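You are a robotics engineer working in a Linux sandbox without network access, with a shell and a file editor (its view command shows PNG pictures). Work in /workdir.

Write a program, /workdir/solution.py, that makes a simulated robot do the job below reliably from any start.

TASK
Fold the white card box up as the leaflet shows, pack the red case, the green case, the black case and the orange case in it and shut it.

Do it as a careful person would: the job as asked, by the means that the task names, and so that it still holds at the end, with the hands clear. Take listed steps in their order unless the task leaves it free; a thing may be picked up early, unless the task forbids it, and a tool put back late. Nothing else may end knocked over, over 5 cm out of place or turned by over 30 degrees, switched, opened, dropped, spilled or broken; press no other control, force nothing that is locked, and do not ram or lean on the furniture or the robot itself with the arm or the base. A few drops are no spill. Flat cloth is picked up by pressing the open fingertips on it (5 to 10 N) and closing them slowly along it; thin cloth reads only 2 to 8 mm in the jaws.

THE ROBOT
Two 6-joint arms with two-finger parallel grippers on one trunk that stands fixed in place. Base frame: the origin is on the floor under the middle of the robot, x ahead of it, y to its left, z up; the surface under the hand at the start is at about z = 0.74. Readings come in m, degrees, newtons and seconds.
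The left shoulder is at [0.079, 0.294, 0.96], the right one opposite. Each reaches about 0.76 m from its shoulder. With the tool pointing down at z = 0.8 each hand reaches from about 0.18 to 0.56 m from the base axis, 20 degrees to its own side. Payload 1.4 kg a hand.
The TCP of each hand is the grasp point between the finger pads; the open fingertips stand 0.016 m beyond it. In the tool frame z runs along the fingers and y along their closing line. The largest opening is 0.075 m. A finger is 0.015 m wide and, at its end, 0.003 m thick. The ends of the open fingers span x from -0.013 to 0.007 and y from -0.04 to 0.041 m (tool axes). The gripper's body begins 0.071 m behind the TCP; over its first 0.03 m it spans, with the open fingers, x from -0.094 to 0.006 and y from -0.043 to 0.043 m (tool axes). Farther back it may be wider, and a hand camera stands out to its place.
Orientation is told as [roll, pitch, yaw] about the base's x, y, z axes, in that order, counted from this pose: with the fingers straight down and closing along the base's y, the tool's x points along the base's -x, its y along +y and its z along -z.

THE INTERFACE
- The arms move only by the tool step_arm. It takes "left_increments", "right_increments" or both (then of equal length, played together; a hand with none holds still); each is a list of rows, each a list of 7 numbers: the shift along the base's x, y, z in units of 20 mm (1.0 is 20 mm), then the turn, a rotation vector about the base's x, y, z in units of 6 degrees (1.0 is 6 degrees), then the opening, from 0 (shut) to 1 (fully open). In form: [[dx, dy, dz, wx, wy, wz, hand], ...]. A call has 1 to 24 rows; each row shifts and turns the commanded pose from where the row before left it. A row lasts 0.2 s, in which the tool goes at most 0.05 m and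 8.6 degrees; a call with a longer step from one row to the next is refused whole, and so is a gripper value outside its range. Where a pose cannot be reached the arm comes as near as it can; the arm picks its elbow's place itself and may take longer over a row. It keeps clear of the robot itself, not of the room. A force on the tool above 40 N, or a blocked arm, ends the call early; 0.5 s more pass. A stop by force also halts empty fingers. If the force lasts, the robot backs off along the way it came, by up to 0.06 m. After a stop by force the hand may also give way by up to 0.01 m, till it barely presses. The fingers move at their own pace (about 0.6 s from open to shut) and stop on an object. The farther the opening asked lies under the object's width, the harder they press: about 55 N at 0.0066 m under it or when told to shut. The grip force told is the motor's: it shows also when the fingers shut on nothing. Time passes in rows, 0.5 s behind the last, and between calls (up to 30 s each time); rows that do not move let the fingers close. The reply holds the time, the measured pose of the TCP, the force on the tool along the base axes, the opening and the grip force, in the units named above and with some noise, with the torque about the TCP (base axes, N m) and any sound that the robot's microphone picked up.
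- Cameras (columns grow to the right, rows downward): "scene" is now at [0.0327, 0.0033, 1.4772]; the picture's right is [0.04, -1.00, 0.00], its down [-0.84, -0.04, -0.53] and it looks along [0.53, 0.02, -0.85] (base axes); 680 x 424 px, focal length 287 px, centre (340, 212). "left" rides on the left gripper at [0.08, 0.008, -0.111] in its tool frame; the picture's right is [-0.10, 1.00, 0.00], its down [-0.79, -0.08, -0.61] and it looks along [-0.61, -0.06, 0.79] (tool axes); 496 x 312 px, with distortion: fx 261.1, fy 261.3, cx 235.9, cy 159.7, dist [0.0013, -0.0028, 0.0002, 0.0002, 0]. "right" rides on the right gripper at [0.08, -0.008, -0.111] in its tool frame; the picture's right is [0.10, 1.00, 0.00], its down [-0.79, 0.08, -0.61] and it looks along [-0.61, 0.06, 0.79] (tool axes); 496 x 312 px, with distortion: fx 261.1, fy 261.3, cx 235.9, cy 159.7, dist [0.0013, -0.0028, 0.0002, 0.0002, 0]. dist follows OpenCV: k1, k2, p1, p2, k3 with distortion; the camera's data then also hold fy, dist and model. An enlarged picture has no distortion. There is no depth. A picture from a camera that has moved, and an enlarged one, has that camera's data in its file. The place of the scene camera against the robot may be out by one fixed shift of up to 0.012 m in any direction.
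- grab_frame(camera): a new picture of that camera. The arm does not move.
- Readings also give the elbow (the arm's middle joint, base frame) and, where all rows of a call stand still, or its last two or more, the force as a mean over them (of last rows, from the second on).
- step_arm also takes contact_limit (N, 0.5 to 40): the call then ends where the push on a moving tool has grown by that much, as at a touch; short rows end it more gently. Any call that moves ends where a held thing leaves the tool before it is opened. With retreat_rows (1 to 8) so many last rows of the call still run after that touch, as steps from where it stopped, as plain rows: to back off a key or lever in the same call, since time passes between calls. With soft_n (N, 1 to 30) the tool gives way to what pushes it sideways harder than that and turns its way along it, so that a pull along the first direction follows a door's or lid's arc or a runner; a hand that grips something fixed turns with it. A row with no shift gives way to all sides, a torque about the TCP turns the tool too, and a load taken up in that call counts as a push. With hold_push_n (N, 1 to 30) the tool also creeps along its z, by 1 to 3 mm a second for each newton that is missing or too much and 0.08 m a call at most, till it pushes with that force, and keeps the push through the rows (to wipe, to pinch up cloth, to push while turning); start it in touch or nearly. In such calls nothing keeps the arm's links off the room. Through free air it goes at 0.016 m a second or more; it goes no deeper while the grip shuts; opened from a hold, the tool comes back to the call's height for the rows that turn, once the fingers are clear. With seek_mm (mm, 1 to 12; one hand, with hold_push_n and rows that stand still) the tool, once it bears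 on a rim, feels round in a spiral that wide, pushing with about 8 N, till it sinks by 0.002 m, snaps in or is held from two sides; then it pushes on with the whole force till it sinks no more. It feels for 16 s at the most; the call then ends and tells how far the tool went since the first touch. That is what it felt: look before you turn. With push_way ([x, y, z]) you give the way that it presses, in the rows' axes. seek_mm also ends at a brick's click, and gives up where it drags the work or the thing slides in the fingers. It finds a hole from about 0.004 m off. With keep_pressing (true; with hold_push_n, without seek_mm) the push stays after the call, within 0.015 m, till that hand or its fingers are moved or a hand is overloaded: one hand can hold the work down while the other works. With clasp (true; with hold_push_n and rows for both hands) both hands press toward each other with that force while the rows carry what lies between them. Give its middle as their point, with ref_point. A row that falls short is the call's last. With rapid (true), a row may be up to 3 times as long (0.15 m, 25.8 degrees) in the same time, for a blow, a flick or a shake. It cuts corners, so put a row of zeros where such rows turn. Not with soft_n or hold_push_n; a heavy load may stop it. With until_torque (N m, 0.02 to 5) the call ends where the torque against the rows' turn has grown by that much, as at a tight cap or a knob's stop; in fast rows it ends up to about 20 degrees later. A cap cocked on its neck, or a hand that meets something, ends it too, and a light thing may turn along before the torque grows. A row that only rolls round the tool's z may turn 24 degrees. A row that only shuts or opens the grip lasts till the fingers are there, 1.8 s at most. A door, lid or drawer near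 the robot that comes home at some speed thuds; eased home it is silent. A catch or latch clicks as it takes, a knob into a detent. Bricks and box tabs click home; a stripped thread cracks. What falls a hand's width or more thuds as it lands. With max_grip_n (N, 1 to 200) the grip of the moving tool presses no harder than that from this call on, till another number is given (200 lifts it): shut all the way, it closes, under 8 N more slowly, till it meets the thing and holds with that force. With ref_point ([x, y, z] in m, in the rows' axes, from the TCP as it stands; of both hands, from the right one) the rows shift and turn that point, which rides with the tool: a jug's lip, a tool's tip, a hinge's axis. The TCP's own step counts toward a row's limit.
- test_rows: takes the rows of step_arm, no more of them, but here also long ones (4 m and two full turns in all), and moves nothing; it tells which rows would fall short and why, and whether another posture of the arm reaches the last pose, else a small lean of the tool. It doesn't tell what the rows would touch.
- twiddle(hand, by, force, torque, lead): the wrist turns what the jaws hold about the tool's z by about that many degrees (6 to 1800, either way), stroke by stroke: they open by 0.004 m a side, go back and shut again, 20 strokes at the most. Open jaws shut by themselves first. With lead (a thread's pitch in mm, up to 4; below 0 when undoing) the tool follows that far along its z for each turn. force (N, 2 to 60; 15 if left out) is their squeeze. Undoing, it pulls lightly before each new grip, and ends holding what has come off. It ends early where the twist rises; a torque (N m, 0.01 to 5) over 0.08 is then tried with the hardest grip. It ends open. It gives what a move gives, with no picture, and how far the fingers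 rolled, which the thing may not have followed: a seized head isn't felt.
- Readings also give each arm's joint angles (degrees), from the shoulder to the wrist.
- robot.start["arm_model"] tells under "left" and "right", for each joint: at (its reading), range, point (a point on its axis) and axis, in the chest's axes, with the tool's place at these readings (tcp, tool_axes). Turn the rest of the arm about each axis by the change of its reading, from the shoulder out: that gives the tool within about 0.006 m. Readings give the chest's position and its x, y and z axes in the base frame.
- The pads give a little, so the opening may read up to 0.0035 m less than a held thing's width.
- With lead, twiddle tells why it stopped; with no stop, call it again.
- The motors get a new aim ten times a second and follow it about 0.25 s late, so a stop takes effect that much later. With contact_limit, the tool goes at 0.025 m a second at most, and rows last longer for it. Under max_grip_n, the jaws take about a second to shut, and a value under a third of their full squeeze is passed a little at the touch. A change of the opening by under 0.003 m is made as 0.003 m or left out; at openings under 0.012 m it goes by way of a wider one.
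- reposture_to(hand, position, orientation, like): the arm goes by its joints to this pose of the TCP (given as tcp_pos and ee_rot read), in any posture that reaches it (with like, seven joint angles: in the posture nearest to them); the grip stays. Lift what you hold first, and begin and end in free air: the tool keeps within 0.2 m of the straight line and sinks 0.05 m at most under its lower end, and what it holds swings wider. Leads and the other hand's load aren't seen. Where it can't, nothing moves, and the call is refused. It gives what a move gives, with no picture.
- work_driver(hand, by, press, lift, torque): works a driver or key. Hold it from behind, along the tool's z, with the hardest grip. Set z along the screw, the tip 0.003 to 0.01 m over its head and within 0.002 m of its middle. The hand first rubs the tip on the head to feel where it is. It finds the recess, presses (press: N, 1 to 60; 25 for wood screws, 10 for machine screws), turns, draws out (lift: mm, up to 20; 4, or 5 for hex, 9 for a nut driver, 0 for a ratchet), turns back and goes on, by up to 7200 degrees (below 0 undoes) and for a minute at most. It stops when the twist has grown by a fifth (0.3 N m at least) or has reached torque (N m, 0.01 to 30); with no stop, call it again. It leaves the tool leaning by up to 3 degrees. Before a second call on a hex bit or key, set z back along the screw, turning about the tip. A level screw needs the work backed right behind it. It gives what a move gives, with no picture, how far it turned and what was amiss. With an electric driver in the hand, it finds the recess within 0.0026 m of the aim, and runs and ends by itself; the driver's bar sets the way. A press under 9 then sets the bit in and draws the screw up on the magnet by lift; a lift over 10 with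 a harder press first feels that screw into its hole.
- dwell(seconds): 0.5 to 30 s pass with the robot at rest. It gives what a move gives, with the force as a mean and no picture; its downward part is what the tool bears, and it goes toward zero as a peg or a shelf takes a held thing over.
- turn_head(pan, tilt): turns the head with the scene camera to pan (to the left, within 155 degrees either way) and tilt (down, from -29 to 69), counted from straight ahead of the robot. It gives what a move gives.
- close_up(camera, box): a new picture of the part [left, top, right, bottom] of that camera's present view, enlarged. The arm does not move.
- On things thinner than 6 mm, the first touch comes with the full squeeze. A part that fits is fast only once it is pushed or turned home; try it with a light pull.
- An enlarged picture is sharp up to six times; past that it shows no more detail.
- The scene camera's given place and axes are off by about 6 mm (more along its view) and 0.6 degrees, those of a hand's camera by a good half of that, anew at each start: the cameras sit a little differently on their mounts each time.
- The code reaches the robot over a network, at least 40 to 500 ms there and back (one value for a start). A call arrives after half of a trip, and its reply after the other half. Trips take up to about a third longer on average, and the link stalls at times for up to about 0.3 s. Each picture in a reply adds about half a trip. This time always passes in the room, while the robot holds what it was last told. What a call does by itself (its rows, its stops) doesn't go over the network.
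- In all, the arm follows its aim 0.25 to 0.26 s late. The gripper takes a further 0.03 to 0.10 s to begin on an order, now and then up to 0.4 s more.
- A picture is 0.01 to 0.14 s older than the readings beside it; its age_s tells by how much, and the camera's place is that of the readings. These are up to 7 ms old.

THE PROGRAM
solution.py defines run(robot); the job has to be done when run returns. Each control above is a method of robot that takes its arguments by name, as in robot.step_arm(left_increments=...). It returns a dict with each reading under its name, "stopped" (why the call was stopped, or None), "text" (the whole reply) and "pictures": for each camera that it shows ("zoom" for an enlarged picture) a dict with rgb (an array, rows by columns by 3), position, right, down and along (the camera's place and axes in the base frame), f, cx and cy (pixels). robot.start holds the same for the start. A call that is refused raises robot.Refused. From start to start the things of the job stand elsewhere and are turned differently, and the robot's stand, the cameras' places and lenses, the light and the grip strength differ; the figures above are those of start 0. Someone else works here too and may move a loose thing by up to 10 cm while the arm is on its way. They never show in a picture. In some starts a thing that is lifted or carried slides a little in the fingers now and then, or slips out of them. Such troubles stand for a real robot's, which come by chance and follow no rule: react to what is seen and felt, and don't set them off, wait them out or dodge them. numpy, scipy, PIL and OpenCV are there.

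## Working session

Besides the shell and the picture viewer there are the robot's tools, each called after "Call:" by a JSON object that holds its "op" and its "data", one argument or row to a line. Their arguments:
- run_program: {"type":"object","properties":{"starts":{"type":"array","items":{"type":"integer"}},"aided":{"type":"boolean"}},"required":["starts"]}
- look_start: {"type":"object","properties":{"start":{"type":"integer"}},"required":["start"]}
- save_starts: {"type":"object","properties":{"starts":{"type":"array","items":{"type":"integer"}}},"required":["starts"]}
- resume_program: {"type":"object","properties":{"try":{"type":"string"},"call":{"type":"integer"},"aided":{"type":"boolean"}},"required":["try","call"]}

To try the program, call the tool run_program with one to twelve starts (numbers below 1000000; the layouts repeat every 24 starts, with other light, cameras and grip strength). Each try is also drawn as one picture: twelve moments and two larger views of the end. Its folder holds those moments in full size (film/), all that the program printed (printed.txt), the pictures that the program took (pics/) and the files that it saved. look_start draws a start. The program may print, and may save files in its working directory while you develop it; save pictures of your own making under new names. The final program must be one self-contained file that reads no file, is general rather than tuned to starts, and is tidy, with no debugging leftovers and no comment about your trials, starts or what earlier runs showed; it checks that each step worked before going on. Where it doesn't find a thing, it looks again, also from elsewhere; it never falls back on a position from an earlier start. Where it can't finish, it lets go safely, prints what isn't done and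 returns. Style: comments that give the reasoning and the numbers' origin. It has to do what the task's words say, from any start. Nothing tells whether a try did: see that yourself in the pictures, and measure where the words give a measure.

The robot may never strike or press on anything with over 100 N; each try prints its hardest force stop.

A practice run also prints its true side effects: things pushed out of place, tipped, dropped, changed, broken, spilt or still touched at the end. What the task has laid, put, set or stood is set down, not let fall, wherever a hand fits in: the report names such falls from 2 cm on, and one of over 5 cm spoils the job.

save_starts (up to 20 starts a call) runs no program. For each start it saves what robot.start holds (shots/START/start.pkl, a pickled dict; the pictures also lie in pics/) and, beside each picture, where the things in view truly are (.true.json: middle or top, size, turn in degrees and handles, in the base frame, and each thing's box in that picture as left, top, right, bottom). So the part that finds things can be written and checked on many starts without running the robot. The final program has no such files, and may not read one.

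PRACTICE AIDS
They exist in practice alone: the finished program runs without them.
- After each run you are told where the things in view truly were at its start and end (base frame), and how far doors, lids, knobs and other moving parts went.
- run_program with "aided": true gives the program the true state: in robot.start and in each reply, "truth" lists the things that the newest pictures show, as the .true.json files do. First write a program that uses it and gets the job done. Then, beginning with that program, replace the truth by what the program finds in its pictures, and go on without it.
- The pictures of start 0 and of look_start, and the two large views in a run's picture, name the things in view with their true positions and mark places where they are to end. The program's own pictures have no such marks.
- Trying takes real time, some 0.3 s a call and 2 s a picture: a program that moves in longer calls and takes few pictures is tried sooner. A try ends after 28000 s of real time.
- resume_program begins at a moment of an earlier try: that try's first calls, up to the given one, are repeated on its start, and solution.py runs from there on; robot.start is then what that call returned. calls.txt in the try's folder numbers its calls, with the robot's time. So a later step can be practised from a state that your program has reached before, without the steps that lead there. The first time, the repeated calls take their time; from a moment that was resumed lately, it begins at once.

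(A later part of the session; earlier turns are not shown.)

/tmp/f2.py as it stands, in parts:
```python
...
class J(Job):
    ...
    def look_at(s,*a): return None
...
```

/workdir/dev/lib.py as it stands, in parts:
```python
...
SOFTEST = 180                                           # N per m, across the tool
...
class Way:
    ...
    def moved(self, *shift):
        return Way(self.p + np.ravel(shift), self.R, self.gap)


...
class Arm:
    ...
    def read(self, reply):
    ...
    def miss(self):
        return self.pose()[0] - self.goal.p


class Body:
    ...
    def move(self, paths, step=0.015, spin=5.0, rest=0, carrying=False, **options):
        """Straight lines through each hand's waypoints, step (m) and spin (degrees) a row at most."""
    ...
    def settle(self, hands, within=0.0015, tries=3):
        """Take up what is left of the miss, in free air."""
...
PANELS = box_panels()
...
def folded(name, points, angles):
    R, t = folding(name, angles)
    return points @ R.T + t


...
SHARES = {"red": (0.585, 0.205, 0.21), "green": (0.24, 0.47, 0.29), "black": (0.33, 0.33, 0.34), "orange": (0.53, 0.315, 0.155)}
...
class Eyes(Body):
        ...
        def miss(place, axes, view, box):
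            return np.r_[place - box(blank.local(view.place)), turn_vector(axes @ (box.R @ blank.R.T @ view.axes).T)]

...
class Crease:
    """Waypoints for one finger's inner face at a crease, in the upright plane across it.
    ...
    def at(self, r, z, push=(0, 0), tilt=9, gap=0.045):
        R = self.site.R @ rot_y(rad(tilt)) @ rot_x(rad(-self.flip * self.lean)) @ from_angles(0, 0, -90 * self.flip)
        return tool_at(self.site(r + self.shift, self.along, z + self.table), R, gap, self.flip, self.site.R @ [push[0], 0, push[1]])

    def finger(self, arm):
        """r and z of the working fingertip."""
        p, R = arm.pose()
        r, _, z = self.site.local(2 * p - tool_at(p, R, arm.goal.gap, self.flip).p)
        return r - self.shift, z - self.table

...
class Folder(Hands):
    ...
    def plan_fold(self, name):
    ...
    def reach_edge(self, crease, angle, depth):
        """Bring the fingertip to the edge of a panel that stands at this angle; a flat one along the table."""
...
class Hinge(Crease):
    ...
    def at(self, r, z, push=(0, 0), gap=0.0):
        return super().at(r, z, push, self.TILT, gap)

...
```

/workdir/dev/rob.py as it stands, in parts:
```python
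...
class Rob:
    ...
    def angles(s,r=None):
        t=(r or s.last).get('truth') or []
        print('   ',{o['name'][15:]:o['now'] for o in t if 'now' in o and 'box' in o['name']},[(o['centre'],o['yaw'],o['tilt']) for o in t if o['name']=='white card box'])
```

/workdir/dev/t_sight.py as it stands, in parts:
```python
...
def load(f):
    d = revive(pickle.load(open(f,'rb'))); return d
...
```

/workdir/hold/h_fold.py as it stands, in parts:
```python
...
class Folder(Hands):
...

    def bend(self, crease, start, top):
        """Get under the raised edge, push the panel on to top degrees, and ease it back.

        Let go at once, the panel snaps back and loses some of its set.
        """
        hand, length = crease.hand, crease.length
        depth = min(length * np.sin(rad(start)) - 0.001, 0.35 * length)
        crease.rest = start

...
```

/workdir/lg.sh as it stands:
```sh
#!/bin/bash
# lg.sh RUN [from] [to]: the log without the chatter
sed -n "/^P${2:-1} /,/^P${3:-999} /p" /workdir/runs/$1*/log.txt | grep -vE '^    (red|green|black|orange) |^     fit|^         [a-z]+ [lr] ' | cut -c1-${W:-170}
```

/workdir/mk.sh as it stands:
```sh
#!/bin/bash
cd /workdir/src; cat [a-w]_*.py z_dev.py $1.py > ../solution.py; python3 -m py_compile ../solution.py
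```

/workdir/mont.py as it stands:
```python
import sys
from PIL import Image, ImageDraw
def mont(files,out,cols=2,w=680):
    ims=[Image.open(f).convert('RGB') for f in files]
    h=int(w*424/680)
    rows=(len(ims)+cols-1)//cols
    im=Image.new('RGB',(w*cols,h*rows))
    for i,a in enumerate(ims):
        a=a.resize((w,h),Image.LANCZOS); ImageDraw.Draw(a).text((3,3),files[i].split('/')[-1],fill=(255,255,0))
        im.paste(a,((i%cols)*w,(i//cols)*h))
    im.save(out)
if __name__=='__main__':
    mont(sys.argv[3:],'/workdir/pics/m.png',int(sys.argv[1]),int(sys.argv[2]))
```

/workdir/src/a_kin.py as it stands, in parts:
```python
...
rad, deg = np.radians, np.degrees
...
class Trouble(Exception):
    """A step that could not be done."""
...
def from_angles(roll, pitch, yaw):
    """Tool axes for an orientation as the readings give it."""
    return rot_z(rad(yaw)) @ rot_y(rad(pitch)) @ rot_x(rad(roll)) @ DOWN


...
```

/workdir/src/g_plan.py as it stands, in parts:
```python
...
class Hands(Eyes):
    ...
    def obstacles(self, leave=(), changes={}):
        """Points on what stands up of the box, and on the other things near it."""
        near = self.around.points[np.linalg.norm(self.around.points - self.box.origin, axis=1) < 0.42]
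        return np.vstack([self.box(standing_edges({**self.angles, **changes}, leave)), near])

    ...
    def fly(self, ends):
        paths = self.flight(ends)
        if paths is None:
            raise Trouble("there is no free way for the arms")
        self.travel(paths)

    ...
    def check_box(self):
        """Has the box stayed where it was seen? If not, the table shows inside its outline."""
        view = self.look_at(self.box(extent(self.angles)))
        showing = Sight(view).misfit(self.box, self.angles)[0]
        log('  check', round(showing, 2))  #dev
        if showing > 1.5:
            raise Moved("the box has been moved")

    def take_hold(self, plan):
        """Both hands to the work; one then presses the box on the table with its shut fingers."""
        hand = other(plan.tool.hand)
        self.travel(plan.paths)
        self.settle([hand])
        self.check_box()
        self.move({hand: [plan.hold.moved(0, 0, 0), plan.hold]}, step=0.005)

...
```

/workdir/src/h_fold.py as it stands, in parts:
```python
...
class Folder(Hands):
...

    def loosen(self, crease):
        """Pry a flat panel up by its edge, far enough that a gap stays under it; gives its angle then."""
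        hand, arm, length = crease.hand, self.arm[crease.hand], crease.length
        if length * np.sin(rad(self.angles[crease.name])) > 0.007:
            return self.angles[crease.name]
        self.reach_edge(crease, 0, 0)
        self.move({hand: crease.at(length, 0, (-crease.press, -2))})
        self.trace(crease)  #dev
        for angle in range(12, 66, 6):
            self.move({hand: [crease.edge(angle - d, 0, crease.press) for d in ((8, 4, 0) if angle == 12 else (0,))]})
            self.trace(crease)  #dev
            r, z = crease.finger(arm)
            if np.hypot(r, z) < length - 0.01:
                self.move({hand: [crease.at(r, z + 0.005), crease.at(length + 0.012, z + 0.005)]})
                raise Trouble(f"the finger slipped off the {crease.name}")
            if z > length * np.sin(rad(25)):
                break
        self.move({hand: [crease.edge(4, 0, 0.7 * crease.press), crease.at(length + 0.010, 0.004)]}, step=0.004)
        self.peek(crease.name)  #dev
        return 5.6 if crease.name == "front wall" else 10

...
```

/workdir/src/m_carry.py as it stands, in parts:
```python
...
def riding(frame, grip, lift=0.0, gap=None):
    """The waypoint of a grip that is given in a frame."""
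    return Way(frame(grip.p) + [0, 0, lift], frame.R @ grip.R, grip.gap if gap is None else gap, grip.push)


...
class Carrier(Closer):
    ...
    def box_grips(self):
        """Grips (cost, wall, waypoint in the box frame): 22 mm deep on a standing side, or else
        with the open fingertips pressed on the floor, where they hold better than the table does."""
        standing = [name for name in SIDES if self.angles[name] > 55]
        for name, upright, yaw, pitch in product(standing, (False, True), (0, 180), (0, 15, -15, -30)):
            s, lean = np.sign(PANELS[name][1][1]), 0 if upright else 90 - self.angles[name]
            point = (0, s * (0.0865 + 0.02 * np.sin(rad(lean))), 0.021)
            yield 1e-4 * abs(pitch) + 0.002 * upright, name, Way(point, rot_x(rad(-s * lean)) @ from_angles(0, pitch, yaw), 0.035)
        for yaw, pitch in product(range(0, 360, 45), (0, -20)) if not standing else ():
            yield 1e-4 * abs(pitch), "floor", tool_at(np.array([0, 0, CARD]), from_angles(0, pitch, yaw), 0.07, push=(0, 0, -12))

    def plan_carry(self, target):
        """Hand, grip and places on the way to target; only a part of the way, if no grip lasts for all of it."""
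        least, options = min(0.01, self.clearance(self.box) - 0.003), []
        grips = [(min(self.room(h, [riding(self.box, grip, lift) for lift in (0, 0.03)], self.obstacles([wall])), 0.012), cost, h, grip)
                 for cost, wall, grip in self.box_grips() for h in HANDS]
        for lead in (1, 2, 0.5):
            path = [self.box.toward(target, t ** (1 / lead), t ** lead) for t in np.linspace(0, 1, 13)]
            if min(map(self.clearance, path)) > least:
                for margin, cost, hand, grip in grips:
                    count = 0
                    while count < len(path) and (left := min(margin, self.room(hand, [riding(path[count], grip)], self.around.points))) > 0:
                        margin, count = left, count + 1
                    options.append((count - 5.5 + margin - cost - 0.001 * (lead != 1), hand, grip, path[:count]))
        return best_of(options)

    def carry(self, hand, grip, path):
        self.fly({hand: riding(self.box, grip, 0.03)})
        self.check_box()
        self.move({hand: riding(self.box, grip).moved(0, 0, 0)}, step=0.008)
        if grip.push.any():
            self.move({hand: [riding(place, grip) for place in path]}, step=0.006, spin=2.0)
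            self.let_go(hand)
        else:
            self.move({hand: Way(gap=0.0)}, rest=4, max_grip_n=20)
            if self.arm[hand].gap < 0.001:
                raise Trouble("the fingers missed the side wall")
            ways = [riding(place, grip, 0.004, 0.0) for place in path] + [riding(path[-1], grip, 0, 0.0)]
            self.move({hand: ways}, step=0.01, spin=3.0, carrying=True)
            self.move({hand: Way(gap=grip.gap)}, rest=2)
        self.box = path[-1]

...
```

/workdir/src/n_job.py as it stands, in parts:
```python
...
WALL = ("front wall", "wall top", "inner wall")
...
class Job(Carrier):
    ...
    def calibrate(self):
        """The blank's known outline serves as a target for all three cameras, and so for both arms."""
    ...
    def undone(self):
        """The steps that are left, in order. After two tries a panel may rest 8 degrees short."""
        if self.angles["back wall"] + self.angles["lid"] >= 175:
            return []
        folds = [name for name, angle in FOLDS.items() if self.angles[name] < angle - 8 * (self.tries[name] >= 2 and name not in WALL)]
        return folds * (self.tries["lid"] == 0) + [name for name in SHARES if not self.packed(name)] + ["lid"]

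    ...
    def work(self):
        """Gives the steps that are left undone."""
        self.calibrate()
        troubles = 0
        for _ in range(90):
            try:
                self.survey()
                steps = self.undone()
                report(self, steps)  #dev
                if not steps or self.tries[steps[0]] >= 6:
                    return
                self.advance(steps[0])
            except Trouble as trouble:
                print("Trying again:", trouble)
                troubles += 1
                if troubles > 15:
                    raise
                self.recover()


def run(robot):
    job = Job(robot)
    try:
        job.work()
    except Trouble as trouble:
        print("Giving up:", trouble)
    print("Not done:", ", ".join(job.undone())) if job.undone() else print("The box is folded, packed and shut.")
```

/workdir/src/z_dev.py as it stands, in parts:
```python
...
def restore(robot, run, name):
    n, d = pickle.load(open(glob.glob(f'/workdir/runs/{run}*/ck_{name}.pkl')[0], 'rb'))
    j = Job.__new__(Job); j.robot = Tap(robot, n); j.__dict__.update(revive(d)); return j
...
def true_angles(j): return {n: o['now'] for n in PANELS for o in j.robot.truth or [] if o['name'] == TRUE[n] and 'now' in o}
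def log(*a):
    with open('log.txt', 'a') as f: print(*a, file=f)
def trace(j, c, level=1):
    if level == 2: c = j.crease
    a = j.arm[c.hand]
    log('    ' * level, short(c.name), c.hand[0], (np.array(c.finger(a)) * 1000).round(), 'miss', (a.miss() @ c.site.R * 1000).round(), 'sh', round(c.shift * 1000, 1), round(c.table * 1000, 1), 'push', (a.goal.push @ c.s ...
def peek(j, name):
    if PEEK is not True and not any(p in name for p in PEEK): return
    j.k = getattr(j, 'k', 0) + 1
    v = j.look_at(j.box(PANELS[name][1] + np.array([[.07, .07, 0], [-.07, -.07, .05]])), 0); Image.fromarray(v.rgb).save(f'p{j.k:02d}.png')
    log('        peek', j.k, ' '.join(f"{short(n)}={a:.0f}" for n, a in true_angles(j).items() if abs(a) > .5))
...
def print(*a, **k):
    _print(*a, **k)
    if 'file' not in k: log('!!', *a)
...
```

```bash
cd /workdir && cat runs/087*/log.txt | cut -c1-170; python3 mont.py 3 420 runs/087*/p0[1-3].png
```

```text
  plan 0.0219 right {'flip': -1, 'lean': 24}
  check 0.22
     wt r [49. -0.] miss [ 2. -5. -1.] sh 0.0 -0.8 push [-13.6  -2. ] gap 45.7
     wt r [48.  8.] miss [ 2. -5. -2.] sh 0.0 -0.8 push [-14.2   1.3] gap 45.7
        peek 1 fw=3 wt=2 iw=2 ls=68 lfe=90 lbe=89 rs=68 rfe=85 rbe=90
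     wt r [47. 13.] miss [ 2. -5. -1.] sh 0.0 -0.8 push [-14.2  -0.3] gap 45.7
        peek 2 fw=3 wt=6 iw=5 ls=68 lfe=90 lbe=89 rs=68 rfe=85 rbe=90
     wt r [46. 16.] miss [ 2. -4. -4.] sh 0.0 -0.8 push [-14.1  -1.8] gap 45.7
        peek 3 fw=3 wt=7 iw=7 ls=68 lfe=90 lbe=89 rs=68 rfe=85 rbe=90
     wt r [45. 19.] miss [ 4. -5. -5.] sh 0.0 -0.8 push [-13.8  -3.3] gap 45.7
        peek 4 fw=3 wt=9 iw=8 ls=68 lfe=90 lbe=89 rs=68 rfe=85 rbe=90
     wt r [44. 21.] miss [ 5. -4. -7.] sh 0.0 -0.8 push [-13.3  -4.8] gap 45.7
        peek 5 fw=4 wt=10 iw=10 ls=68 lfe=90 lbe=89 rs=68 rfe=85 rbe=90
     wt r [43. 23.] miss [ 7. -4. -9.] sh 0.0 -0.8 push [-12.7  -6.2] gap 45.4
        peek 6 fw=4 wt=11 iw=11 ls=68 lfe=90 lbe=89 rs=68 rfe=85 rbe=90
     wt r [42. 25.] miss [  9.  -3. -11.] sh 0.0 -0.8 push [-12.   -7.5] gap 45.4
        peek 7 fw=5 wt=11 iw=11 ls=68 lfe=90 lbe=89 rs=68 rfe=85 rbe=90
     wt r [41. 27.] miss [ 12.  -3. -12.] sh 0.0 -0.8 push [-11.1  -8.7] gap 45.4
        peek 8 fw=6 wt=12 iw=11 ls=68 lfe=90 lbe=89 rs=68 rfe=85 rbe=90
     wt r [-17.  36.] miss [-41. -18.  -2.] sh 0.0 -0.8 push [-10.1  -9.9] gap 44.6
        peek 9 ls=68 lfe=90 lbe=89 rs=68 rfe=85 rbe=90
        peek 10 ls=68 lfe=90 lbe=89 rs=68 rfe=85 rbe=90
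```

View /workdir/pics/m.png

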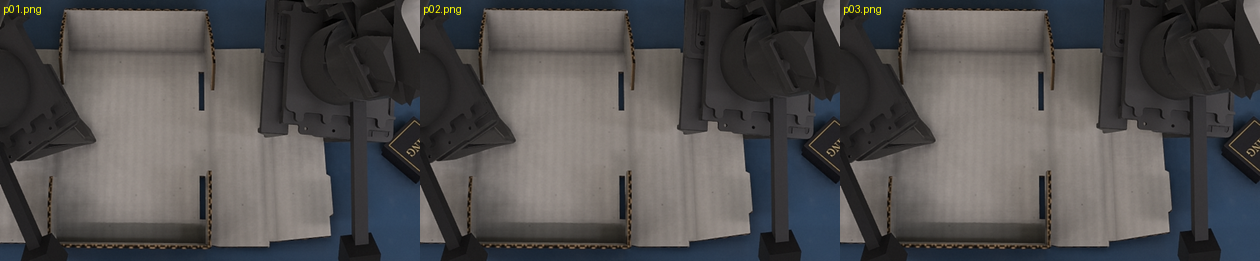

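```bash
cd /workdir && python3 - <<'EOF'
import pickle,glob
for f in sorted(glob.glob('runs/085_start11/s*.pkl'))[12:]:
    d=pickle.load(open(f,'rb'))
    print(f[-7:], [(o['name'][15:],o['now']) for o in d['truth'] if o['name'].endswith(('front wall','wall top','inner wall'))])
EOF
./lg.sh 085 1 6 | head -60; grep -n "" runs/087*/calls.txt | tail -32 | cut -c1-200
```

```text
s13.pkl []
s14.pkl []
s15.pkl []
s16.pkl []
s17.pkl []
s18.pkl []
s19.pkl []
P1 call 66 t 77 cpu 6: ['left side'] 0
  plan 0.0285 left {'flip': 1, 'lean': 0}
  check 0.05
     ls l [43.  1.] miss [-0.  4.  1.] sh 0.0 -0.1 push [-10.8  -2. ] gap 45.0
     ls l [43.  5.] miss [ 0.  3. -4.] sh 0.0 -0.1 push [-11.2   0.9] gap 44.6
     ls l [42.  7.] miss [ 1.  3. -6.] sh 0.0 -0.1 push [-11.3  -0.3] gap 44.6
     ls l [42.  9.] miss [ 2.  3. -8.] sh 0.0 -0.1 push [-11.1  -1.6] gap 44.6
     ls l [42. 10.] miss [  4.   3. -11.] sh 0.0 -0.1 push [-10.9  -2.7] gap 44.6
     ls l [41. 12.] miss [  5.   3. -14.] sh 0.0 -0.1 push [-10.5  -3.9] gap 44.6
     ls l [41. 12.] miss [  8.   3. -18.] sh 0.0 -0.1 push [-10.  -5.] gap 44.6
     ls l [40. 15.] miss [ 10.   3. -18.] sh 0.0 -0.1 push [-9.4 -6.1] gap 44.6
     ls l [40. 16.] miss [ 13.   3. -20.] sh 0.0 -0.1 push [-8.7 -7. ] gap 44.6
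     ls l [39. 19.] miss [ 16.   3. -20.] sh 0.0 -0.1 push [-7.9 -7.9] gap 44.6
     ls l [-22.  27.] miss [-3. -0.  4.] sh -0.3 -0.1 push [-2.8 -2.3] gap 43.9
 s3 (0.4073, -0.0230, -4.7) [-1.7 -0.   0.3] [0.06 0.  ] ls=68
P2 call 116 t 152 cpu 8: ['right side'] 0
  plan 0.0279 right {'flip': -1, 'lean': 0}
  check 0.07
     rs r [43.  1.] miss [-0. -1.  1.] sh 0.0 -0.1 push [-10.8  -2. ] gap 44.6
     rs r [43.  7.] miss [ 0. -0. -3.] sh 0.0 -0.1 push [-11.2   0.9] gap 44.6
     rs r [42.  7.] miss [ 1. -0. -6.] sh 0.0 -0.1 push [-11.3  -0.3] gap 44.6
     rs r [42. 10.] miss [ 2. -0. -8.] sh 0.0 -0.1 push [-11.1  -1.6] gap 44.6
     rs r [41. 11.] miss [  3.  -0. -11.] sh 0.0 -0.1 push [-10.9  -2.7] gap 44.6
     rs r [41. 13.] miss [  5.  -0. -13.] sh 0.0 -0.1 push [-10.5  -3.9] gap 44.6
     rs r [40. 14.] miss [  7.  -0. -16.] sh 0.0 -0.1 push [-10.  -5.] gap 44.6
     rs r [40. 14.] miss [ 10.   0. -19.] sh 0.0 -0.1 push [-9.4 -6.1] gap 44.6
     rs r [39. 17.] miss [ 13.   0. -19.] sh 0.0 -0.1 push [-8.7 -7. ] gap 44.6
     rs r [38. 18.] miss [ 15.   0. -20.] sh 0.0 -0.1 push [-7.9 -7.9] gap 44.6
     rs r [-22.  24.] miss [-3.  0.  1.] sh -1.1 -0.1 push [-3.1 -2.5] gap 44.3
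 s4 (0.4078, -0.0209, -4.5) [-1.2  0.1 -0.5] [0.07 0.  ] ls=68 rs=68
P3 call 168 t 218 cpu 10: ['left front ear'] 0
  plan 0.0359 left {'flip': 1, 'pitch': 30}
  check 0.12
 s5 (0.4081, -0.0209, -4.6) [-0.9  0.1 -0.6] [0.07 0.  ] ls=68 lfe=94 rs=68
P4 call 183 t 253 cpu 12: ['right front ear'] 0
  plan 0.0316 right {'flip': 1, 'pitch': 0}
  check 0.09
 s6 (0.4081, -0.0214, -4.5) [-0.9 -0.5 -0.5] [0.04 0.  ] ls=68 lfe=94 rs=69 rfe=90
P5 call 199 t 287 cpu 14: ['left back ear'] 0
  plan 0.0382 left {'flip': 1, 'pitch': -10}
  check 0.05
 s7 (0.4081, -0.0213, -4.6) [-0.9 -0.4 -0.6] [0.04 0.  ] ls=67 lfe=94 lbe=88 rs=69 rfe=89
P6 call 215 t 323 cpu 16: ['right back ear'] 0
336:336 533.1 s step_arm
337:337 533.2 s grab_frame
338:338 533.5 s close_up
339:339 534.5 s test_rows
340:340 540.1 s step_arm
341:341 541.0 s step_arm
342:342 541.9 s step_arm
343:343 542.0 s close_up
344:344 545.0 s step_arm
345:345 546.2 s step_arm
346:346 547.6 s step_arm
347:347 549.2 s step_arm
348:348 550.7 s step_arm
349:349 550.9 s close_up
350:350 552.0 s step_arm
351:351 552.1 s close_up
352:352 553.2 s step_arm
353:353 553.4 s close_up
354:354 554.5 s step_arm
355:355 554.7 s close_up
356:356 555.8 s step_arm
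357:357 556.0 s close_up
358:358 557.1 s step_arm
359:359 557.2 s close_up
360:360 558.3 s step_arm
361:361 558.5 s close_up
362:362 559.6 s step_arm
363:363 559.8 s close_up
364:364 560.9 s step_arm
365:365 561.0 s close_up
366:366 564.1 s step_arm
367:367 564.3 s close_up
```

```bash
cd /workdir && cat >> src/z_dev.py <<'EOF'
def wall(j, tag=''):
    j.look_at(j.box(PANELS['wall top'][1] + np.array([[.05, .05, 0], [-.05, -.05, .05]])), 0)
    t = true_angles(j); a = [t.get(n, np.nan) for n in WALL]
    log('        wall', tag, a, 'edge', round(1000 * folded('inner wall', np.array([[-.1515, 0, 0]]), dict(zip(WALL, a)))[0, 2], 1))
EOF
cat > src/x1.py <<'EOF'
def pry(j, crease, height, press, lift, tilt=9):
    hand, arm, length = crease.hand, j.arm[crease.hand], crease.length
    j.reach_edge(crease, 0, 0)
    j.move({hand: crease.at(length, 0, (-press, -2))})
    j.trace(crease)
    def edge(z, up, press=press):
        a = np.arcsin(z / length); c, s = np.cos(a), np.sin(a)
        return crease.at(length * c, z, (-press * c - up * s, -press * s + up * c))
    z, more = 0, 0
    for k in range(14):
        aim = min(z + 0.008, height + 0.002)
        j.move({hand: edge(aim, lift * min(aim / 0.03, 1) + more)})
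        j.trace(crease)
        r, z = crease.finger(arm)
        more += 200 * (aim - z)
        if np.hypot(r, z) < length - 0.01:
            j.move({hand: [crease.at(r, z + 0.005), crease.at(length + 0.012, z + 0.005)]}); wall(j, 'slipped'); return
        if z > height: break
    wall(j, 'top')
    j.move({hand: [edge(0.004, 0, 0.7 * press), crease.at(length + 0.010, 0.004)]}, step=0.004)
    wall(j, 'rest')
def run(robot):
    j = restore(robot, '085_start11', 12)
    plan = j.plan_fold('front wall')
    j.take_hold(plan)
    t = plan.tool
    crease = Crease(j.box, 'front wall', t.hand, t.flip, 0)
    for h in (.028, .034, .04, .048):
        pry(j, crease, h, 8.4, 1.7)
EOF
./mk.sh x1
```

```text
(no output)
```

Call:
{"op": "resume_program", "data": {
  "try": "085_start11",
  "call": 338,
  "aided": true
}}

```text
start 11: the program ran to its end; ended at 596 s after 56 calls; force stops 0; side effects: order box is still touched; picture: runs/088_start11/film.png
truly, at the start (base frame, m): white card box middle [0.408, -0.022, 0.741], turned -95.0 degrees; red case middle [0.374, 0.252, 0.749], turned 41.0 degrees; white card box inside top [0.41, -0.022, 0.743], turned -95.0 degrees; green case middle [0.328, 0.166, 0.749], turned -9.0 degrees; black case middle [0.371, -0.205, 0.749], turned 134.0 degrees; orange case middle [0.516, -0.233, 0.749], turned -113.0 degrees; white card box left front ear middle [0.332, 0.093, 0.741], turned to -0.0 degrees (shut 90.0, open 0.0); white card box left side middle [0.417, 0.086, 0.741], turned to 0.0 degrees (shut 90.0, open 0.0); white card box wall top middle [0.3, -0.013, 0.741], turned to -0.0 degrees (shut 90.0, open 0.0); white card box right front ear middle [0.315, -0.123, 0.741], turned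 to -0.0 degrees (shut 90.0, open 0.0); white card box front wall middle [0.325, -0.015, 0.741], turned to -0.0 degrees (shut 90.0, open 0.0); white card box inner wall middle [0.276, -0.011, 0.741], turned to 0.0 degrees (shut 90.0, open 0.0); white card box right side middle [0.4, -0.13, 0.741], turned to 0.0 degrees (shut 90.0, open 0.0); white card box left back ear middle [0.499, 0.079, 0.741], turned to 0.0 degrees (shut 90.0, open 0.0); slim brass core middle [0.34, -0.33, 0.751], turned -90.0 degrees; white card box back wall middle [0.491, -0.028, 0.741], turned to -0.0 degrees (shut 90.0, open 0.0)
truly, at the end (base frame, m): white card box middle [0.381, 0.02, 0.741], turned 0.0 degrees; red case middle [0.373, 0.387, 0.749], turned 45.0 degrees; white card box inside top [0.381, 0.022, 0.743], turned 0.0 degrees; green case middle [0.489, 0.372, 0.749], turned 0.0 degrees; black case middle [0.371, -0.205, 0.749], turned 134.0 degrees; orange case middle [0.516, -0.233, 0.749], turned -113.0 degrees; white card box back wall middle [0.382, 0.103, 0.741], turned to 0.0 degrees (shut 90.0, open 0.0); white card box inner wall middle [0.38, -0.108, 0.767], turned to 1.1 degrees (shut 90.0, open 0.0); white card box wall top middle [0.38, -0.085, 0.758], turned to 1.0 degrees (shut 90.0, open 0.0); white card box left back ear middle [0.31, 0.079, 0.77], turned to 88.9 degrees (shut 90.0, open 0.0); white card box right back ear middle [0.453, 0.078, 0.77], turned to 89.6 degrees (shut 90.0, open 0.0); white card box front wall middle [0.38, -0.062, 0.749], turned to 20.1 degrees (shut 90.0, open 0.0); white card box left side middle [0.286, 0.021, 0.762], turned to 68.3 degrees (shut 90.0, open 0.0); white card box right side middle [0.475, 0.019, 0.762],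 turned to 68.2 degrees (shut 90.0, open 0.0); white card box right front ear middle [0.45, -0.041, 0.771], turned to 84.9 degrees (shut 90.0, open 0.0); white card box left front ear middle [0.311, -0.038, 0.771], turned to 89.5 degrees (shut 90.0, open 0.0)
truly, parts that move: white card box left front ear turns from 90 (shut) to 0 (open) degrees: -0 at the start, -0 to 89.5 on the way, 89.5 at the end; white card box left side turns from 90 (shut) to 0 (open) degrees: 0 at the start, 0 to 68.3 on the way, 68.3 at the end; white card box wall top turns from 90 (shut) to 0 (open) degrees: -0 at the start, -0 to 14.8 on the way, 1 at the end; white card box right front ear turns from 90 (shut) to 0 (open) degrees: -0 at the start, -0 to 84.9 on the way, 84.9 at the end; white card box front wall turns from 90 (shut) to 0 (open) degrees: -0 at the start, -0 to 44.3 on the way, 20.1 at the end; white card box inner wall turns from 90 (shut) to 0 (open) degrees: 0 at the start, 0 to 13.4 on the way, 1.1 at the end; white card box right side turns from 90 (shut) to 0 (open) degrees: 0 at the start, 0 to 68.2 on the way, 68.2 at the end; white card box left back ear turns from 90 (shut) to 0 (open) degrees: 0 at the start, 0 to 89 on the way, 88.9 at the end
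```

```bash
cd /workdir && cat $(ls -d runs/* | tail -1)/log.txt | cut -c1-170
```

```text
  plan 0.0219 right {'flip': -1, 'lean': 24}
  check 0.22
     fw r [90.  1.] miss [ 0. -2.  0.] sh 0.0 0.2 push [-8.4 -2. ] gap 45.4
     fw r [90.  4.] miss [ 1. -1. -4.] sh 0.0 0.2 push [-8.4 -0.3] gap 45.4
     fw r [90. 11.] miss [ 0. -1. -1.] sh 0.0 0.2 push [-8.5  0.3] gap 45.4
     fw r [89. 18.] miss [ 1. -1. -1.] sh 0.0 0.2 push [-8.6  0.3] gap 45.4
     fw r [86. 26.] miss [ 0. -1. -0.] sh 0.0 0.2 push [-8.8  0.1] gap 45.4
     fw r [85. 30.] miss [ 0. -2.  0.] sh 0.0 0.2 push [-8.9 -0.1] gap 45.0
        wall top [9.7, 10.0, 9.0] edge 29.0
        wall rest [0.8, 1.2, 1.3] edge 3.1
     fw r [90.  0.] miss [-0. -4. -0.] sh 0.0 0.3 push [-8.4 -2. ] gap 45.4
     fw r [90.  4.] miss [ 0. -3. -5.] sh 0.0 0.3 push [-8.4 -0.3] gap 45.0
     fw r [89. 10.] miss [-1. -3. -2.] sh 0.0 0.3 push [-8.5  0.4] gap 45.4
     fw r [88. 17.] miss [-1. -3. -1.] sh 0.0 0.3 push [-8.7  0.6] gap 45.0
     fw r [85. 25.] miss [-1. -3. -0.] sh 0.0 0.3 push [-8.9  0.4] gap 45.4
     fw r [82. 33.] miss [-2. -3.  0.] sh 0.0 0.3 push [-9.  -0.2] gap 45.0
     fw r [81. 34.] miss [-2. -3. -2.] sh 0.0 0.3 push [-8.9 -0.5] gap 45.0
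        wall top [13.0, 12.2, 10.9] edge 36.5
        wall rest [1.0, 1.3, 1.4] edge 3.6
     fw r [89.  1.] miss [-1. -2.  1.] sh 0.0 -0.1 push [-8.4 -2. ] gap 45.4
     fw r [89.  4.] miss [-1. -1. -4.] sh 0.0 -0.1 push [-8.4 -0.3] gap 45.0
     fw r [88. 11.] miss [-1. -1. -1.] sh 0.0 -0.1 push [-8.5  0.3] gap 45.0
     fw r [87. 19.] miss [-1. -1. -1.] sh 0.0 -0.1 push [-8.6  0.2] gap 45.0
     fw r [84. 26.] miss [-2. -1. -0.] sh 0.0 -0.1 push [-8.8 -0. ] gap 45.0
     fw r [81. 34.] miss [-2. -2. -1.] sh 0.0 -0.1 push [-8.8 -0.6] gap 45.0
     fw r [78. 40.] miss [-2. -2. -2.] sh 0.0 -0.1 push [-8.8 -1.3] gap 45.0
     fw r [77. 41.] miss [-3. -2. -0.] sh 0.0 -0.1 push [-9.  -0.9] gap 45.0
        wall top [15.7, 14.8, 13.4] edge 43.3
        wall rest [2.9, 1.4, 1.4] edge 6.7
     fw r [88.  1.] miss [-2. -2.  1.] sh 0.0 0.0 push [-8.4 -2. ] gap 45.4
     fw r [88.  3.] miss [-2. -1. -5.] sh 0.0 0.0 push [-8.4 -0.3] gap 45.4
     fw r [87. 10.] miss [-2. -1. -1.] sh 0.0 0.0 push [-8.5  0.6] gap 45.4
     fw r [86. 18.] miss [-2. -1. -1.] sh 0.0 0.0 push [-8.7  0.4] gap 45.0
     fw r [83. 26.] miss [-3. -1.  0.] sh 0.0 0.0 push [-8.8  0.2] gap 45.0
     fw r [79. 33.] miss [-4. -1. -1.] sh 0.0 0.0 push [-8.9 -0.4] gap 45.0
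     fw r [75. 39.] miss [-5. -1. -1.] sh 0.0 0.0 push [-8.9 -1. ] gap 45.0
     fw r [69. 46.] miss [-8. -1. -0.] sh 0.0 0.0 push [-9.  -1.4] gap 45.0
     fw r [44. 52.] miss [-30.   3.   4.] sh 0.0 0.0 push [-9.  -1.6] gap 44.6
        wall slipped [20.1, 1.0, 1.1] edge 32.5
```

```bash
cd /workdir && python3 - <<'EOF'
s=open('src/h_fold.py').read()
a=s.index("    def loosen(self, crease):"); b=s.index("    def bend(self")
s=s[:a]+'''    def pry(self, crease, top):
        """Lift a flat panel's edge by friction to top degrees, and ease it down again."""
        hand, length, angle, aim, more = crease.hand, crease.length, 0.0, 0.0, 0.0
        self.reach_edge(crease, 0, 0)
        self.move({hand: crease.at(length, 0, (-crease.press, -2))})
        for _ in range(15):
            aim = np.clip(angle + 5, aim, top + 2)
            way = crease.edge(aim, 0, crease.press)
            way.push[2] += more
            self.move({hand: way})
            self.trace(crease)  #dev
            r, z = crease.finger(self.arm[hand])
            if np.hypot(r, z) < length - 0.01:
                self.move({hand: [crease.at(r, z + 0.005), crease.at(length + 0.012, z + 0.005)]})
                raise Trouble(f"the finger slipped off the {crease.name}")
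            angle = deg(np.arcsin(min(z / length, 1)))
            if angle > top:
                break
            more -= SOFTEST * self.arm[hand].miss()[2]
        self.move({hand: [crease.edge(3, 0, 0.7 * crease.press), crease.at(length + 0.010, 0.003)]}, step=0.004)
        self.peek(crease.name)  #dev

    def loosen(self, crease):
        """Pry a flat panel far enough that a gap of 7 mm stays under its edge; gives its angle then."""
        if crease.length * np.sin(rad(self.angles[crease.name])) > 0.012:
            return self.angles[crease.name]
        # The finger holds on an edge up to a slope of 30 degrees. The front wall's three creases
        # share that bend, so it takes a first small lift, which lets the finger in a little deeper.
        for top in (13, 27) if crease.name == "front wall" else (25,):
            self.pry(crease, top)
        return deg(0.007 / crease.length)

'''+s[b:]
open('src/h_fold.py','w').write(s)
s=open('src/n_job.py').read()
s=s.replace('''        """Gives the steps that are left undone."""
        self.calibrate()
''','''        """Step by step, till all is done or one step has failed six times."""
''')
s=s.replace('''    try:
        job.work()''','''    try:
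        job.calibrate()
        job.work()''')
open('src/n_job.py','w').write(s)
s=open('src/m_carry.py').read()
s=s.replace("from_angles(0, pitch, yaw), 0.035)","from_angles(0, pitch, yaw), 0.045)")
s=s.replace('''        self.fly({hand: riding(self.box, grip, 0.03)})
        self.check_box()
''','''        self.fly({hand: riding(self.box, grip.moved(-0.03 * grip.R[:, 2]))})
        self.settle([hand])
        self.check_box()
''')
s=s.replace("[riding(self.box, grip, lift) for lift in (0, 0.03)], self.obstacles([wall])","[riding(self.box, grip.moved(-back * grip.R[:, 2])) for back in (0, 0.03)], self.obstacles([wall])")
open('src/m_carry.py','w').write(s)
EOF
cat > src/x1.py <<'EOF'
def run(robot):
    global PEEK, STOP
    PEEK = True
    STOP = lambda j, steps: not steps or j.tries[steps[0]] > 0 or steps[0] in SHARES
    j = restore(robot, '085_start11', 12)
    try: j.work()
    except Stop: pass
EOF
./mk.sh x1; sed -n '/^P9 /,/^P11 /p' runs/085_start11/log.txt | cut -c1-150 | grep -v '^    [a-z]'
```

```text
P9 call 272 t 423 cpu 24: ['wall top'] 0
  plan 0.0216 right {'flip': -1, 'lean': 24}
  carry right (0.3750, 0.0200, 90.0) 13
  check 0.05
!! Trying again: the fingers missed the side wall
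 s11 (0.4082, -0.0212, -4.4) [-0.9 -0.4 -0.4] [0.05 0.  ] ls=53 lfe=93 lbe=88 rs=69 rfe=89 rbe=88
P10 call 287 t 451 cpu 27: ['left side'] 1
  plan 0.0278 left {'flip': 1, 'lean': 0}
  check 0.05
         ls l [19. 18.] miss [-3. -1. -3.] sh 0.0 0.0 push [-1.2 -1.1] gap 44.3
         ls l [16. 19.] miss [-3. -1. -4.] sh 0.0 0.0 push [-1.2 -1.1] gap 44.3
         ls l [13. 20.] miss [-3. -1. -4.] sh 0.0 0.0 push [-1.2 -1. ] gap 44.3
         ls l [ 9. 22.] miss [-4. -1. -3.] sh 0.0 0.0 push [-1.3 -0.8] gap 44.3
         ls l [ 6. 24.] miss [-3. -0. -3.] sh 0.0 0.0 push [-1.3 -0.8] gap 44.3
         ls l [ 4. 26.] miss [-2. -0. -3.] sh 0.0 0.0 push [-1.2 -0.6] gap 44.3
         ls l [ 2. 27.] miss [-0. -0. -3.] sh 0.0 0.0 push [-1.7 -0.8] gap 44.3
         ls l [-1. 27.] miss [ 1. -0. -3.] sh 0.0 0.0 push [-2.4 -1.1] gap 44.6
         ls l [-0. 27.] miss [ 5.  0. -3.] sh 0.0 0.0 push [-3.  -1.4] gap 44.6
         ls l [-0. 27.] miss [ 5.  1. -3.] sh 0.0 0.0 push [-3.7 -1.6] gap 44.6
         ls l [-0. 27.] miss [ 5.  1. -3.] sh 0.0 0.0 push [-4.5 -1.7] gap 44.6
         ls l [-0. 27.] miss [ 5.  1. -3.] sh 0.0 0.0 push [-5.2 -2. ] gap 44.6
         ls l [-0. 27.] miss [ 5.  1. -3.] sh 0.0 0.0 push [-5.9 -2.3] gap 44.6
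         ls l [-0. 27.] miss [ 5.  1. -3.] sh 0.0 0.0 push [-6.6 -2.5] gap 45.0
         ls l [-0. 26.] miss [ 5.  2. -4.] sh 0.0 0.0 push [-7.3 -2.8] gap 45.0
         ls l [ 0. 26.] miss [ 5.  2. -4.] sh 0.0 0.0 push [-8.  -3.1] gap 45.0
         ls l [-0. 26.] miss [ 5.  2. -4.] sh 0.0 0.0 push [-8.7 -3.4] gap 45.0
         ls l [ 0. 27.] miss [ 5.  2. -4.] sh 0.0 0.0 push [-9.4 -3.7] gap 45.0
         ls l [ 0. 27.] miss [ 5.  2. -4.] sh 0.0 0.0 push [-10.2  -4. ] gap 45.0
     ls l [ 0. 27.] miss [ 5.  2. -4.] sh 0.0 0.0 push [-10.2  -4. ] gap 45.0
 s12 (0.4081, -0.0214, -4.5) [-1.  -0.5 -0.5] [0.03 0.  ] ls=68 lfe=94 lbe=88 rs=69 rfe=89 rbe=88
P11 call 324 t 500 cpu 29: ['wall top'] 0
```

Call:
{"op": "resume_program", "data": {
  "try": "085_start11",
  "call": 338,
  "aided": true
}}

```text
start 11: the program crashed; ended at 710 s after 100 calls; force stops 0; side effects: none; picture: runs/089_start11/film.png
truly, at the start (base frame, m): white card box middle [0.408, -0.022, 0.741], turned -95.0 degrees; red case middle [0.374, 0.252, 0.749], turned 41.0 degrees; white card box inside top [0.41, -0.022, 0.743], turned -95.0 degrees; green case middle [0.328, 0.166, 0.749], turned -9.0 degrees; black case middle [0.371, -0.205, 0.749], turned 134.0 degrees; orange case middle [0.516, -0.233, 0.749], turned -113.0 degrees; white card box left front ear middle [0.332, 0.093, 0.741], turned to -0.0 degrees (shut 90.0, open 0.0); white card box left side middle [0.417, 0.086, 0.741], turned to 0.0 degrees (shut 90.0, open 0.0); white card box wall top middle [0.3, -0.013, 0.741], turned to -0.0 degrees (shut 90.0, open 0.0); white card box right front ear middle [0.315, -0.123, 0.741], turned to -0.0 degrees (shut 90.0, open 0.0); white card box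 front wall middle [0.325, -0.015, 0.741], turned to -0.0 degrees (shut 90.0, open 0.0); white card box inner wall middle [0.276, -0.011, 0.741], turned to 0.0 degrees (shut 90.0, open 0.0); white card box right side middle [0.4, -0.13, 0.741], turned to 0.0 degrees (shut 90.0, open 0.0); white card box left back ear middle [0.499, 0.079, 0.741], turned to 0.0 degrees (shut 90.0, open 0.0); slim brass core middle [0.34, -0.33, 0.751], turned -90.0 degrees; white card box back wall middle [0.491, -0.028, 0.741], turned to -0.0 degrees (shut 90.0, open 0.0)
truly, at the end (base frame, m): white card box middle [0.38, 0.017, 0.742], turned 0.0 degrees; red case middle [0.373, 0.387, 0.749], turned 45.0 degrees; white card box inside top [0.38, 0.019, 0.743], turned 0.0 degrees; green case middle [0.489, 0.372, 0.749], turned 0.0 degrees; black case middle [0.371, -0.205, 0.749], turned 134.0 degrees; orange case middle [0.516, -0.233, 0.749], turned -113.0 degrees; stout brass core middle [0.34, -0.39, 0.751], turned -90.0 degrees; slim brass core middle [0.34, -0.33, 0.751], turned -90.0 degrees; pressure plate middle [0.325, -0.5, 0.744], turned -90.0 degrees; yellow mould half middle [0.43, -0.36, 0.748], turned -90.0 degrees; white card box lid flap middle [0.381, 0.252, 0.742], turned to -0.0 degrees (shut 90.0, open 0.0); mould clamp middle [0.46, -0.5, 0.776], turned -90.0 degrees; thumb nut middle [0.34, -0.615, 0.747], turned -90.0 degrees; white card box left lid wing middle [0.283, 0.182, 0.742], turned to 0.1 degrees (shut 90.0, open 0.0); brass sprue bush middle [0.52, -0.36, 0.762], turned -90.0 degrees; bush block middle [0.52, -0.36, 0.75], turned -90.0 degrees
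truly, parts that move: white card box left front ear turns from 90 (shut) to 0 (open) degrees: -0 at the start, -0 to 113.3 on the way, 87.8 at the end; white card box left side turns from 90 (shut) to 0 (open) degrees: 0 at the start, 0 to 92.1 on the way, 78.1 at the end; white card box wall top turns from 90 (shut) to 0 (open) degrees: -0 at the start, -0 to 96.4 on the way, 55.5 at the end; white card box right front ear turns from 90 (shut) to 0 (open) degrees: -0 at the start, -0 to 114.6 on the way, 87.9 at the end; white card box front wall turns from 90 (shut) to 0 (open) degrees: -0 at the start, -0 to 88.5 on the way, 62.4 at the end; white card box inner wall turns from 90 (shut) to 0 (open) degrees: 0 at the start, 0 to 62.7 on the way, 37.5 at the end; white card box right side turns from 90 (shut) to 0 (open) degrees: 0 at the start, 0 to 92 on the way, 78.1 at the end; white card box left back ear turns from 90 (shut) to 0 (open) degrees: 0 at the start, 0 to 89 on the way, 88.9 at the end
Traceback (most recent call last):
  File "solution.py", line 2155, in run
    try: j.work()
         ~~~~~~^^
  File "solution.py", line 2043, in work
    self.survey()
    ~~~~~~~~~~~^^
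  File "solution.py", line 1931, in survey
    self.see_box()
    ~~~~~~~~~~~~^^
  File "solution.py", line 1898, in see_box
    guesses, box, views = self.guesses(), self.box, self.views()
                          ~~~~~~~~~~~~^^
  File "solution.py", line 1889, in guesses
    changes = [{**change, **dict.fromkeys(SIDES, min(self.angles[name] for name in SIDES).clip(0, 76))} for change in changes] + [LOCKED]
                                                 ^^^^^^^^^^^^^^^^^^^^^^^^^^^^^^^^^^^^^^^^^^^^^
AttributeError: 'float' object has no attribute 'clip'
```

```bash
cd /workdir && cat > ll.sh <<'EOF'
#!/bin/bash
# ll.sh [from] [to]: the last run's log
./lg.sh $(ls runs | tail -1) "${1:-[0-9]*}" $2
EOF
chmod +x ll.sh; ./ll.sh | sed -e 's/ sh .* push/ push/' -e 's/ [lr]be=[0-9]*//g'
```

```text
P13 call 340 t 0 cpu 1: ['wall top'] 0
  plan 0.0218 right {'flip': -1, 'lean': 24}
  check 0.22
     fw r [91.  4.] miss [ 1. -4. -4.] push [-8.4  1. ] gap 45.4
     fw r [90. 10.] miss [ 1. -5. -1.] push [-8.5  1.7] gap 45.4
     fw r [89. 18.] miss [ 0. -5. -1.] push [-8.6  1.6] gap 45.4
     fw r [88. 22.] miss [ 0. -4. -1.] push [-8.6  1.2] gap 45.0
        peek 1 fw=1 wt=1 iw=1 ls=68 lfe=90 rs=68 rfe=85
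     fw r [90.  5.] miss [-0. -3. -3.] push [-8.4  1. ] gap 45.0
     fw r [89. 13.] miss [-0. -3. -0.] push [-8.5  1.4] gap 45.0
     fw r [87. 21.] miss [-1. -4. -0.] push [-8.6  0.8] gap 45.0
     fw r [84. 27.] miss [-2. -3. -1.] push [-8.5  0.1] gap 45.0
     fw r [81. 35.] miss [-3. -3.  0.] push [-8.5 -0.5] gap 45.0
     fw r [77. 41.] miss [-3. -3. -1.] push [-8.3 -1.3] gap 45.0
     fw r [76. 42.] miss [-3. -3. -2.] push [-8.3 -1.2] gap 45.0
        peek 2 fw=5 wt=1 iw=1 ls=68 lfe=90 rs=68 rfe=85
     fw r [19. 76.] miss [-0.  2.  0.] push [-2.1 -0.3] gap 44.6
        peek 3 fw=69 wt=8 iw=7 ls=68 lfe=90 rs=68 rfe=85
     fw r [15. 45.] miss [ 5.  1. -2.] push [0. 0.] gap 2.5
        peek 4 fw=68 wt=8 iw=6 ls=68 lfe=90 rs=68 rfe=85
     fw r [40. 12.] miss [-5.  2.  4.] push [ 0. -2.] gap 2.5
        peek 5 fw=9 wt=89 iw=8 ls=68 lfe=90 rs=68 rfe=85
 s15 (0.3808, 0.0197, 89.5) [-0.2 -0.3 -0.5] [0.2 0. ] fw=32 wt=32 iw=13 ls=69 lfe=90 rs=69 rfe=85
P14 call 384 t 602 cpu 5: ['front wall'] 0
  plan 0.0291 right {'flip': -1, 'lean': 0}
  check 0.28
     fw r [21. 40.] miss [-1. -0.  1.] push [-1. -6.] gap 42.5
        peek 6 fw=79 wt=76 iw=5 ls=71 lfe=112 rs=71 rfe=112
     fw r [20. 40.] miss [-2.  0. -0.] push [-1. -6.] gap 42.5
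        peek 7 fw=80 wt=77 iw=5 ls=84 lfe=90 rs=72 rfe=114
     fw r [20. 39.] miss [-2.  0. -1.] push [-1. -6.] gap 42.5
        peek 8 fw=78 wt=80 iw=7 ls=84 lfe=89 rs=84 rfe=90
     fw r [ 7. 38.] miss [ 5. -4. 35.] push [ 0. -4.] gap 33.1
        peek 9 fw=84 wt=90 iw=25 ls=92 lfe=96 rs=92 rfe=96
     fw r [-6. 32.] miss [-2. -0. 29.] push [ 0. -2.] gap 13.3
        peek 10 fw=88 wt=96 iw=62 ls=90 lfe=90 rs=90 rfe=90
   press 10 [-69.54  64.95  50.66] False
        peek 11 fw=88 wt=96 iw=63 ls=90 lfe=90 rs=90 rfe=90
   press 16 [-69.94  66.57  51.05] False
        peek 12 fw=88 wt=96 iw=63 ls=90 lfe=90 rs=90 rfe=90
   press 21 [-69.41  69.06  50.06] False
        peek 13 fw=88 wt=96 iw=63 ls=90 lfe=90 rs=90 rfe=90
   press 25 [-69.5   70.6   48.53] False
        peek 14 fw=88 wt=96 iw=63 ls=90 lfe=90 rs=90 rfe=90
   press 28 [-68.98  70.82  46.84] False
        peek 15 fw=88 wt=96 iw=63 ls=90 lfe=90 rs=90 rfe=90
   press 31 [-68.9   70.83  47.43] False
        peek 16 fw=88 wt=96 iw=63 ls=90 lfe=90 rs=90 rfe=90
```

```bash
cd /workdir && python3 mont.py 3 600 runs/089*/p0[4-9].png runs/089*/p1[016].png; for r in 042 047 048; do echo == $r; cut -c1-130 runs/${r}_start11/printed.txt | sed -e 's/ [lr]be=[0-9]*//g' | head -30; done
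```

```text
== 042
    r [-63.   1.  49.] miss [-1.  1.  1.] push [ 1. -0. -6.] load [-1.3  0.1  6.8] 44.6
         1 fw=77 wt=65 iw=19 ls=72 lfe=104 rs=70 rfe=106
left side 0.0074 (-1, 30, 0)
    l [-6. 72. 32.] miss [-0. -0.  1.] push [-0.  -2.2  0. ] load [0.8 2.6 1.9] 29.2
         2 fw=77 wt=65 iw=19 ls=92 lfe=89 rs=71 rfe=108
    r [-62.   1.  48.] miss [0. 1. 1.] push [ 1. -0. -6.] load [-0.9  0.1  6. ] 44.6
         3 fw=77 wt=65 iw=19 ls=82 lfe=87 rs=71 rfe=108
right side 0.0066500000000000005 (1, 30, 0.015)
    l [ 12. -72.  28.] miss [ 3.  1. -3.] push [0.  2.2 0. ] load [ 0.1 -2.1  0.3] 30.2
         4 fw=77 wt=66 iw=21 ls=82 lfe=87 rs=92 rfe=89
    r [-61.   1.  47.] miss [ 1.  1. -1.] push [ 1. -0. -6.] load [-0.5  0.1  5.1] 44.6
         5 fw=77 wt=67 iw=21 ls=82 lfe=87 rs=82 rfe=87
CK seated 280 572.5
    r [-46.   1.  40.] miss [7. 1. 0.] push [ 1. -0. -7.] load [0.3 0.4 7.3] 35.6
    r [-47.  -0.  40.] miss [ 7. -0.  0.] push [-0.1 -0.3 -6.3] load [1.2 0.5 6.8] 36.0
         6 fw=88 wt=71 iw=25 ls=86 lfe=102 rs=86 rfe=103
    r [-51.  -0.  32.] miss [-2. -0. -1.] push [-1.6 -0.4 -6.1] load [1.3 0.3 6.9] 29.9
    r [-51.   0.  31.] miss [-2.  0. -2.] push [-1.4 -0.3 -5.9] load [1.2 0.3 6.5] 29.9
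         7 fw=87 wt=96 iw=28 ls=90 lfe=90 rs=90 rfe=90
    r [-51.   1.  30.] miss [-1.  1.  2.] push [-1.9 -0.3 -4. ] load [1.8 0.4 5.4] 25.2
    r [-52.  -0.  30.] miss [-2. -0.  2.] push [-1.8 -0.4 -4.6] load [1.5 0.4 6.6] 25.2
         8 fw=88 wt=98 iw=36 ls=90 lfe=90 rs=90 rfe=90
Traceback (most recent call last):
  File "solution.py", line 1244, in run
    j.roll_over(c)
    ~~~~~~~~~~~^^^
== 047
    r [-49.   1.  24.] miss [ 0.  1. -1.] push [-1.   0.  -6.5] load [1.2 0.1 6. ] 30.2
         1 fw=87 wt=89 iw=49 ls=89 lfe=89 rs=89 rfe=89
    r [-49.  -0.   3.] miss [-2. -0.  0.] push [ 0.  0. -4.] load [-0.4 -0.1  4.7] 31.7
         2 fw=88 wt=88 iw=60 ls=89 lfe=89 rs=89 rfe=89
CK shut 285 579.9
    r [-54.  -4.   3.] miss [ 4. -4.  0.] push [ 0.  0. -2.] load [ 0.4 -0.3  2.5] 8.3
         3 fw=90 wt=71 iw=109 ls=88 lfe=90 rs=88 rfe=90
57.1
    r [-54.  -4.   3.] miss [ 4. -4.  0.] push [ 0.  0. -2.] load [ 0.4 -0.3  2.5] 8.6
         4 fw=90 wt=71 iw=109 ls=88 lfe=90 rs=88 rfe=90
35.0
    r [-54.  -4.   3.] miss [ 4. -4.  0.] push [ 0.  0. -2.] load [ 0.4 -0.3  2.5] 9.0
         5 fw=90 wt=71 iw=109 ls=88 lfe=90 rs=88 rfe=90
8.8
    r [-56.  -5.   3.] miss [ 1. -5.  0.] push [ 0.  0. -2.] load [ 0.1 -0.5  2.1] 14.8
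         6 fw=89 wt=70 iw=103 ls=88 lfe=90 rs=88 rfe=90
0.5
    r [-58.  -4.   4.] miss [ 1. -4.  1.] push [0. 0. 0.] load [-0.1 -0.5  0.9] 22.0
         7 fw=88 wt=68 iw=94 ls=88 lfe=89 rs=88 rfe=89
> end 599 (0.3611, 0.0258, 90.3 deg) 0 ls=70 lfe=74 rs=68 rfe=77 fw=78 wt=66 iw=19 flap=6 lw=5 rw=2
CK wall 298 599.2
== 048
0.01834388801695725 (0.055, -30, 36, -20) 0.01792720613301966
    l [-69.  63.  50.] miss [ 1.  2. -0.] push [  0.   0. -10.] load [ 0.6 -0.  11.3] 0.0
         1 fw=90 wt=71 iw=109 ls=88 lfe=90 rs=88 rfe=90
    l [-70.  64.  50.] miss [0. 3. 0.] push [  0.   0. -15.] load [ 0.2  0.  16.3] 0.0
         2 fw=90 wt=72 iw=108 ls=88 lfe=90 rs=88 rfe=90
    l [-69.  66.  49.] miss [ 1.  5. -1.] push [  0.   0. -20.] load [ 0.4  0.2 21.5] 0.0
         3 fw=90 wt=74 iw=107 ls=88 lfe=90 rs=88 rfe=90
    l [-69.  68.  46.] miss [ 1.  7. -5.] push [  0.   0. -25.] load [-1.8 -0.1 25. ] 0.0 heard: click, click
         4 fw=90 wt=81 iw=100 ls=89 lfe=90 rs=89 rfe=90
    r [-56.  -4.   3.] miss [ 1. -4.  0.] push [0. 0. 0.] load [ 0.1 -0.4  0.5] 30.2
         5 fw=90 wt=82 iw=98 ls=89 lfe=90 rs=89 rfe=90
         6 fw=89 wt=82 iw=97 ls=89 lfe=90 rs=89 rfe=90
> end 617 (0.3611, 0.0338, 90.3 deg) 0 ls=90 lfe=90 rs=90 rfe=90 fw=90 wt=90 iw=90 flap=6 lw=5 rw=2
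CK wall 305 616.6
```

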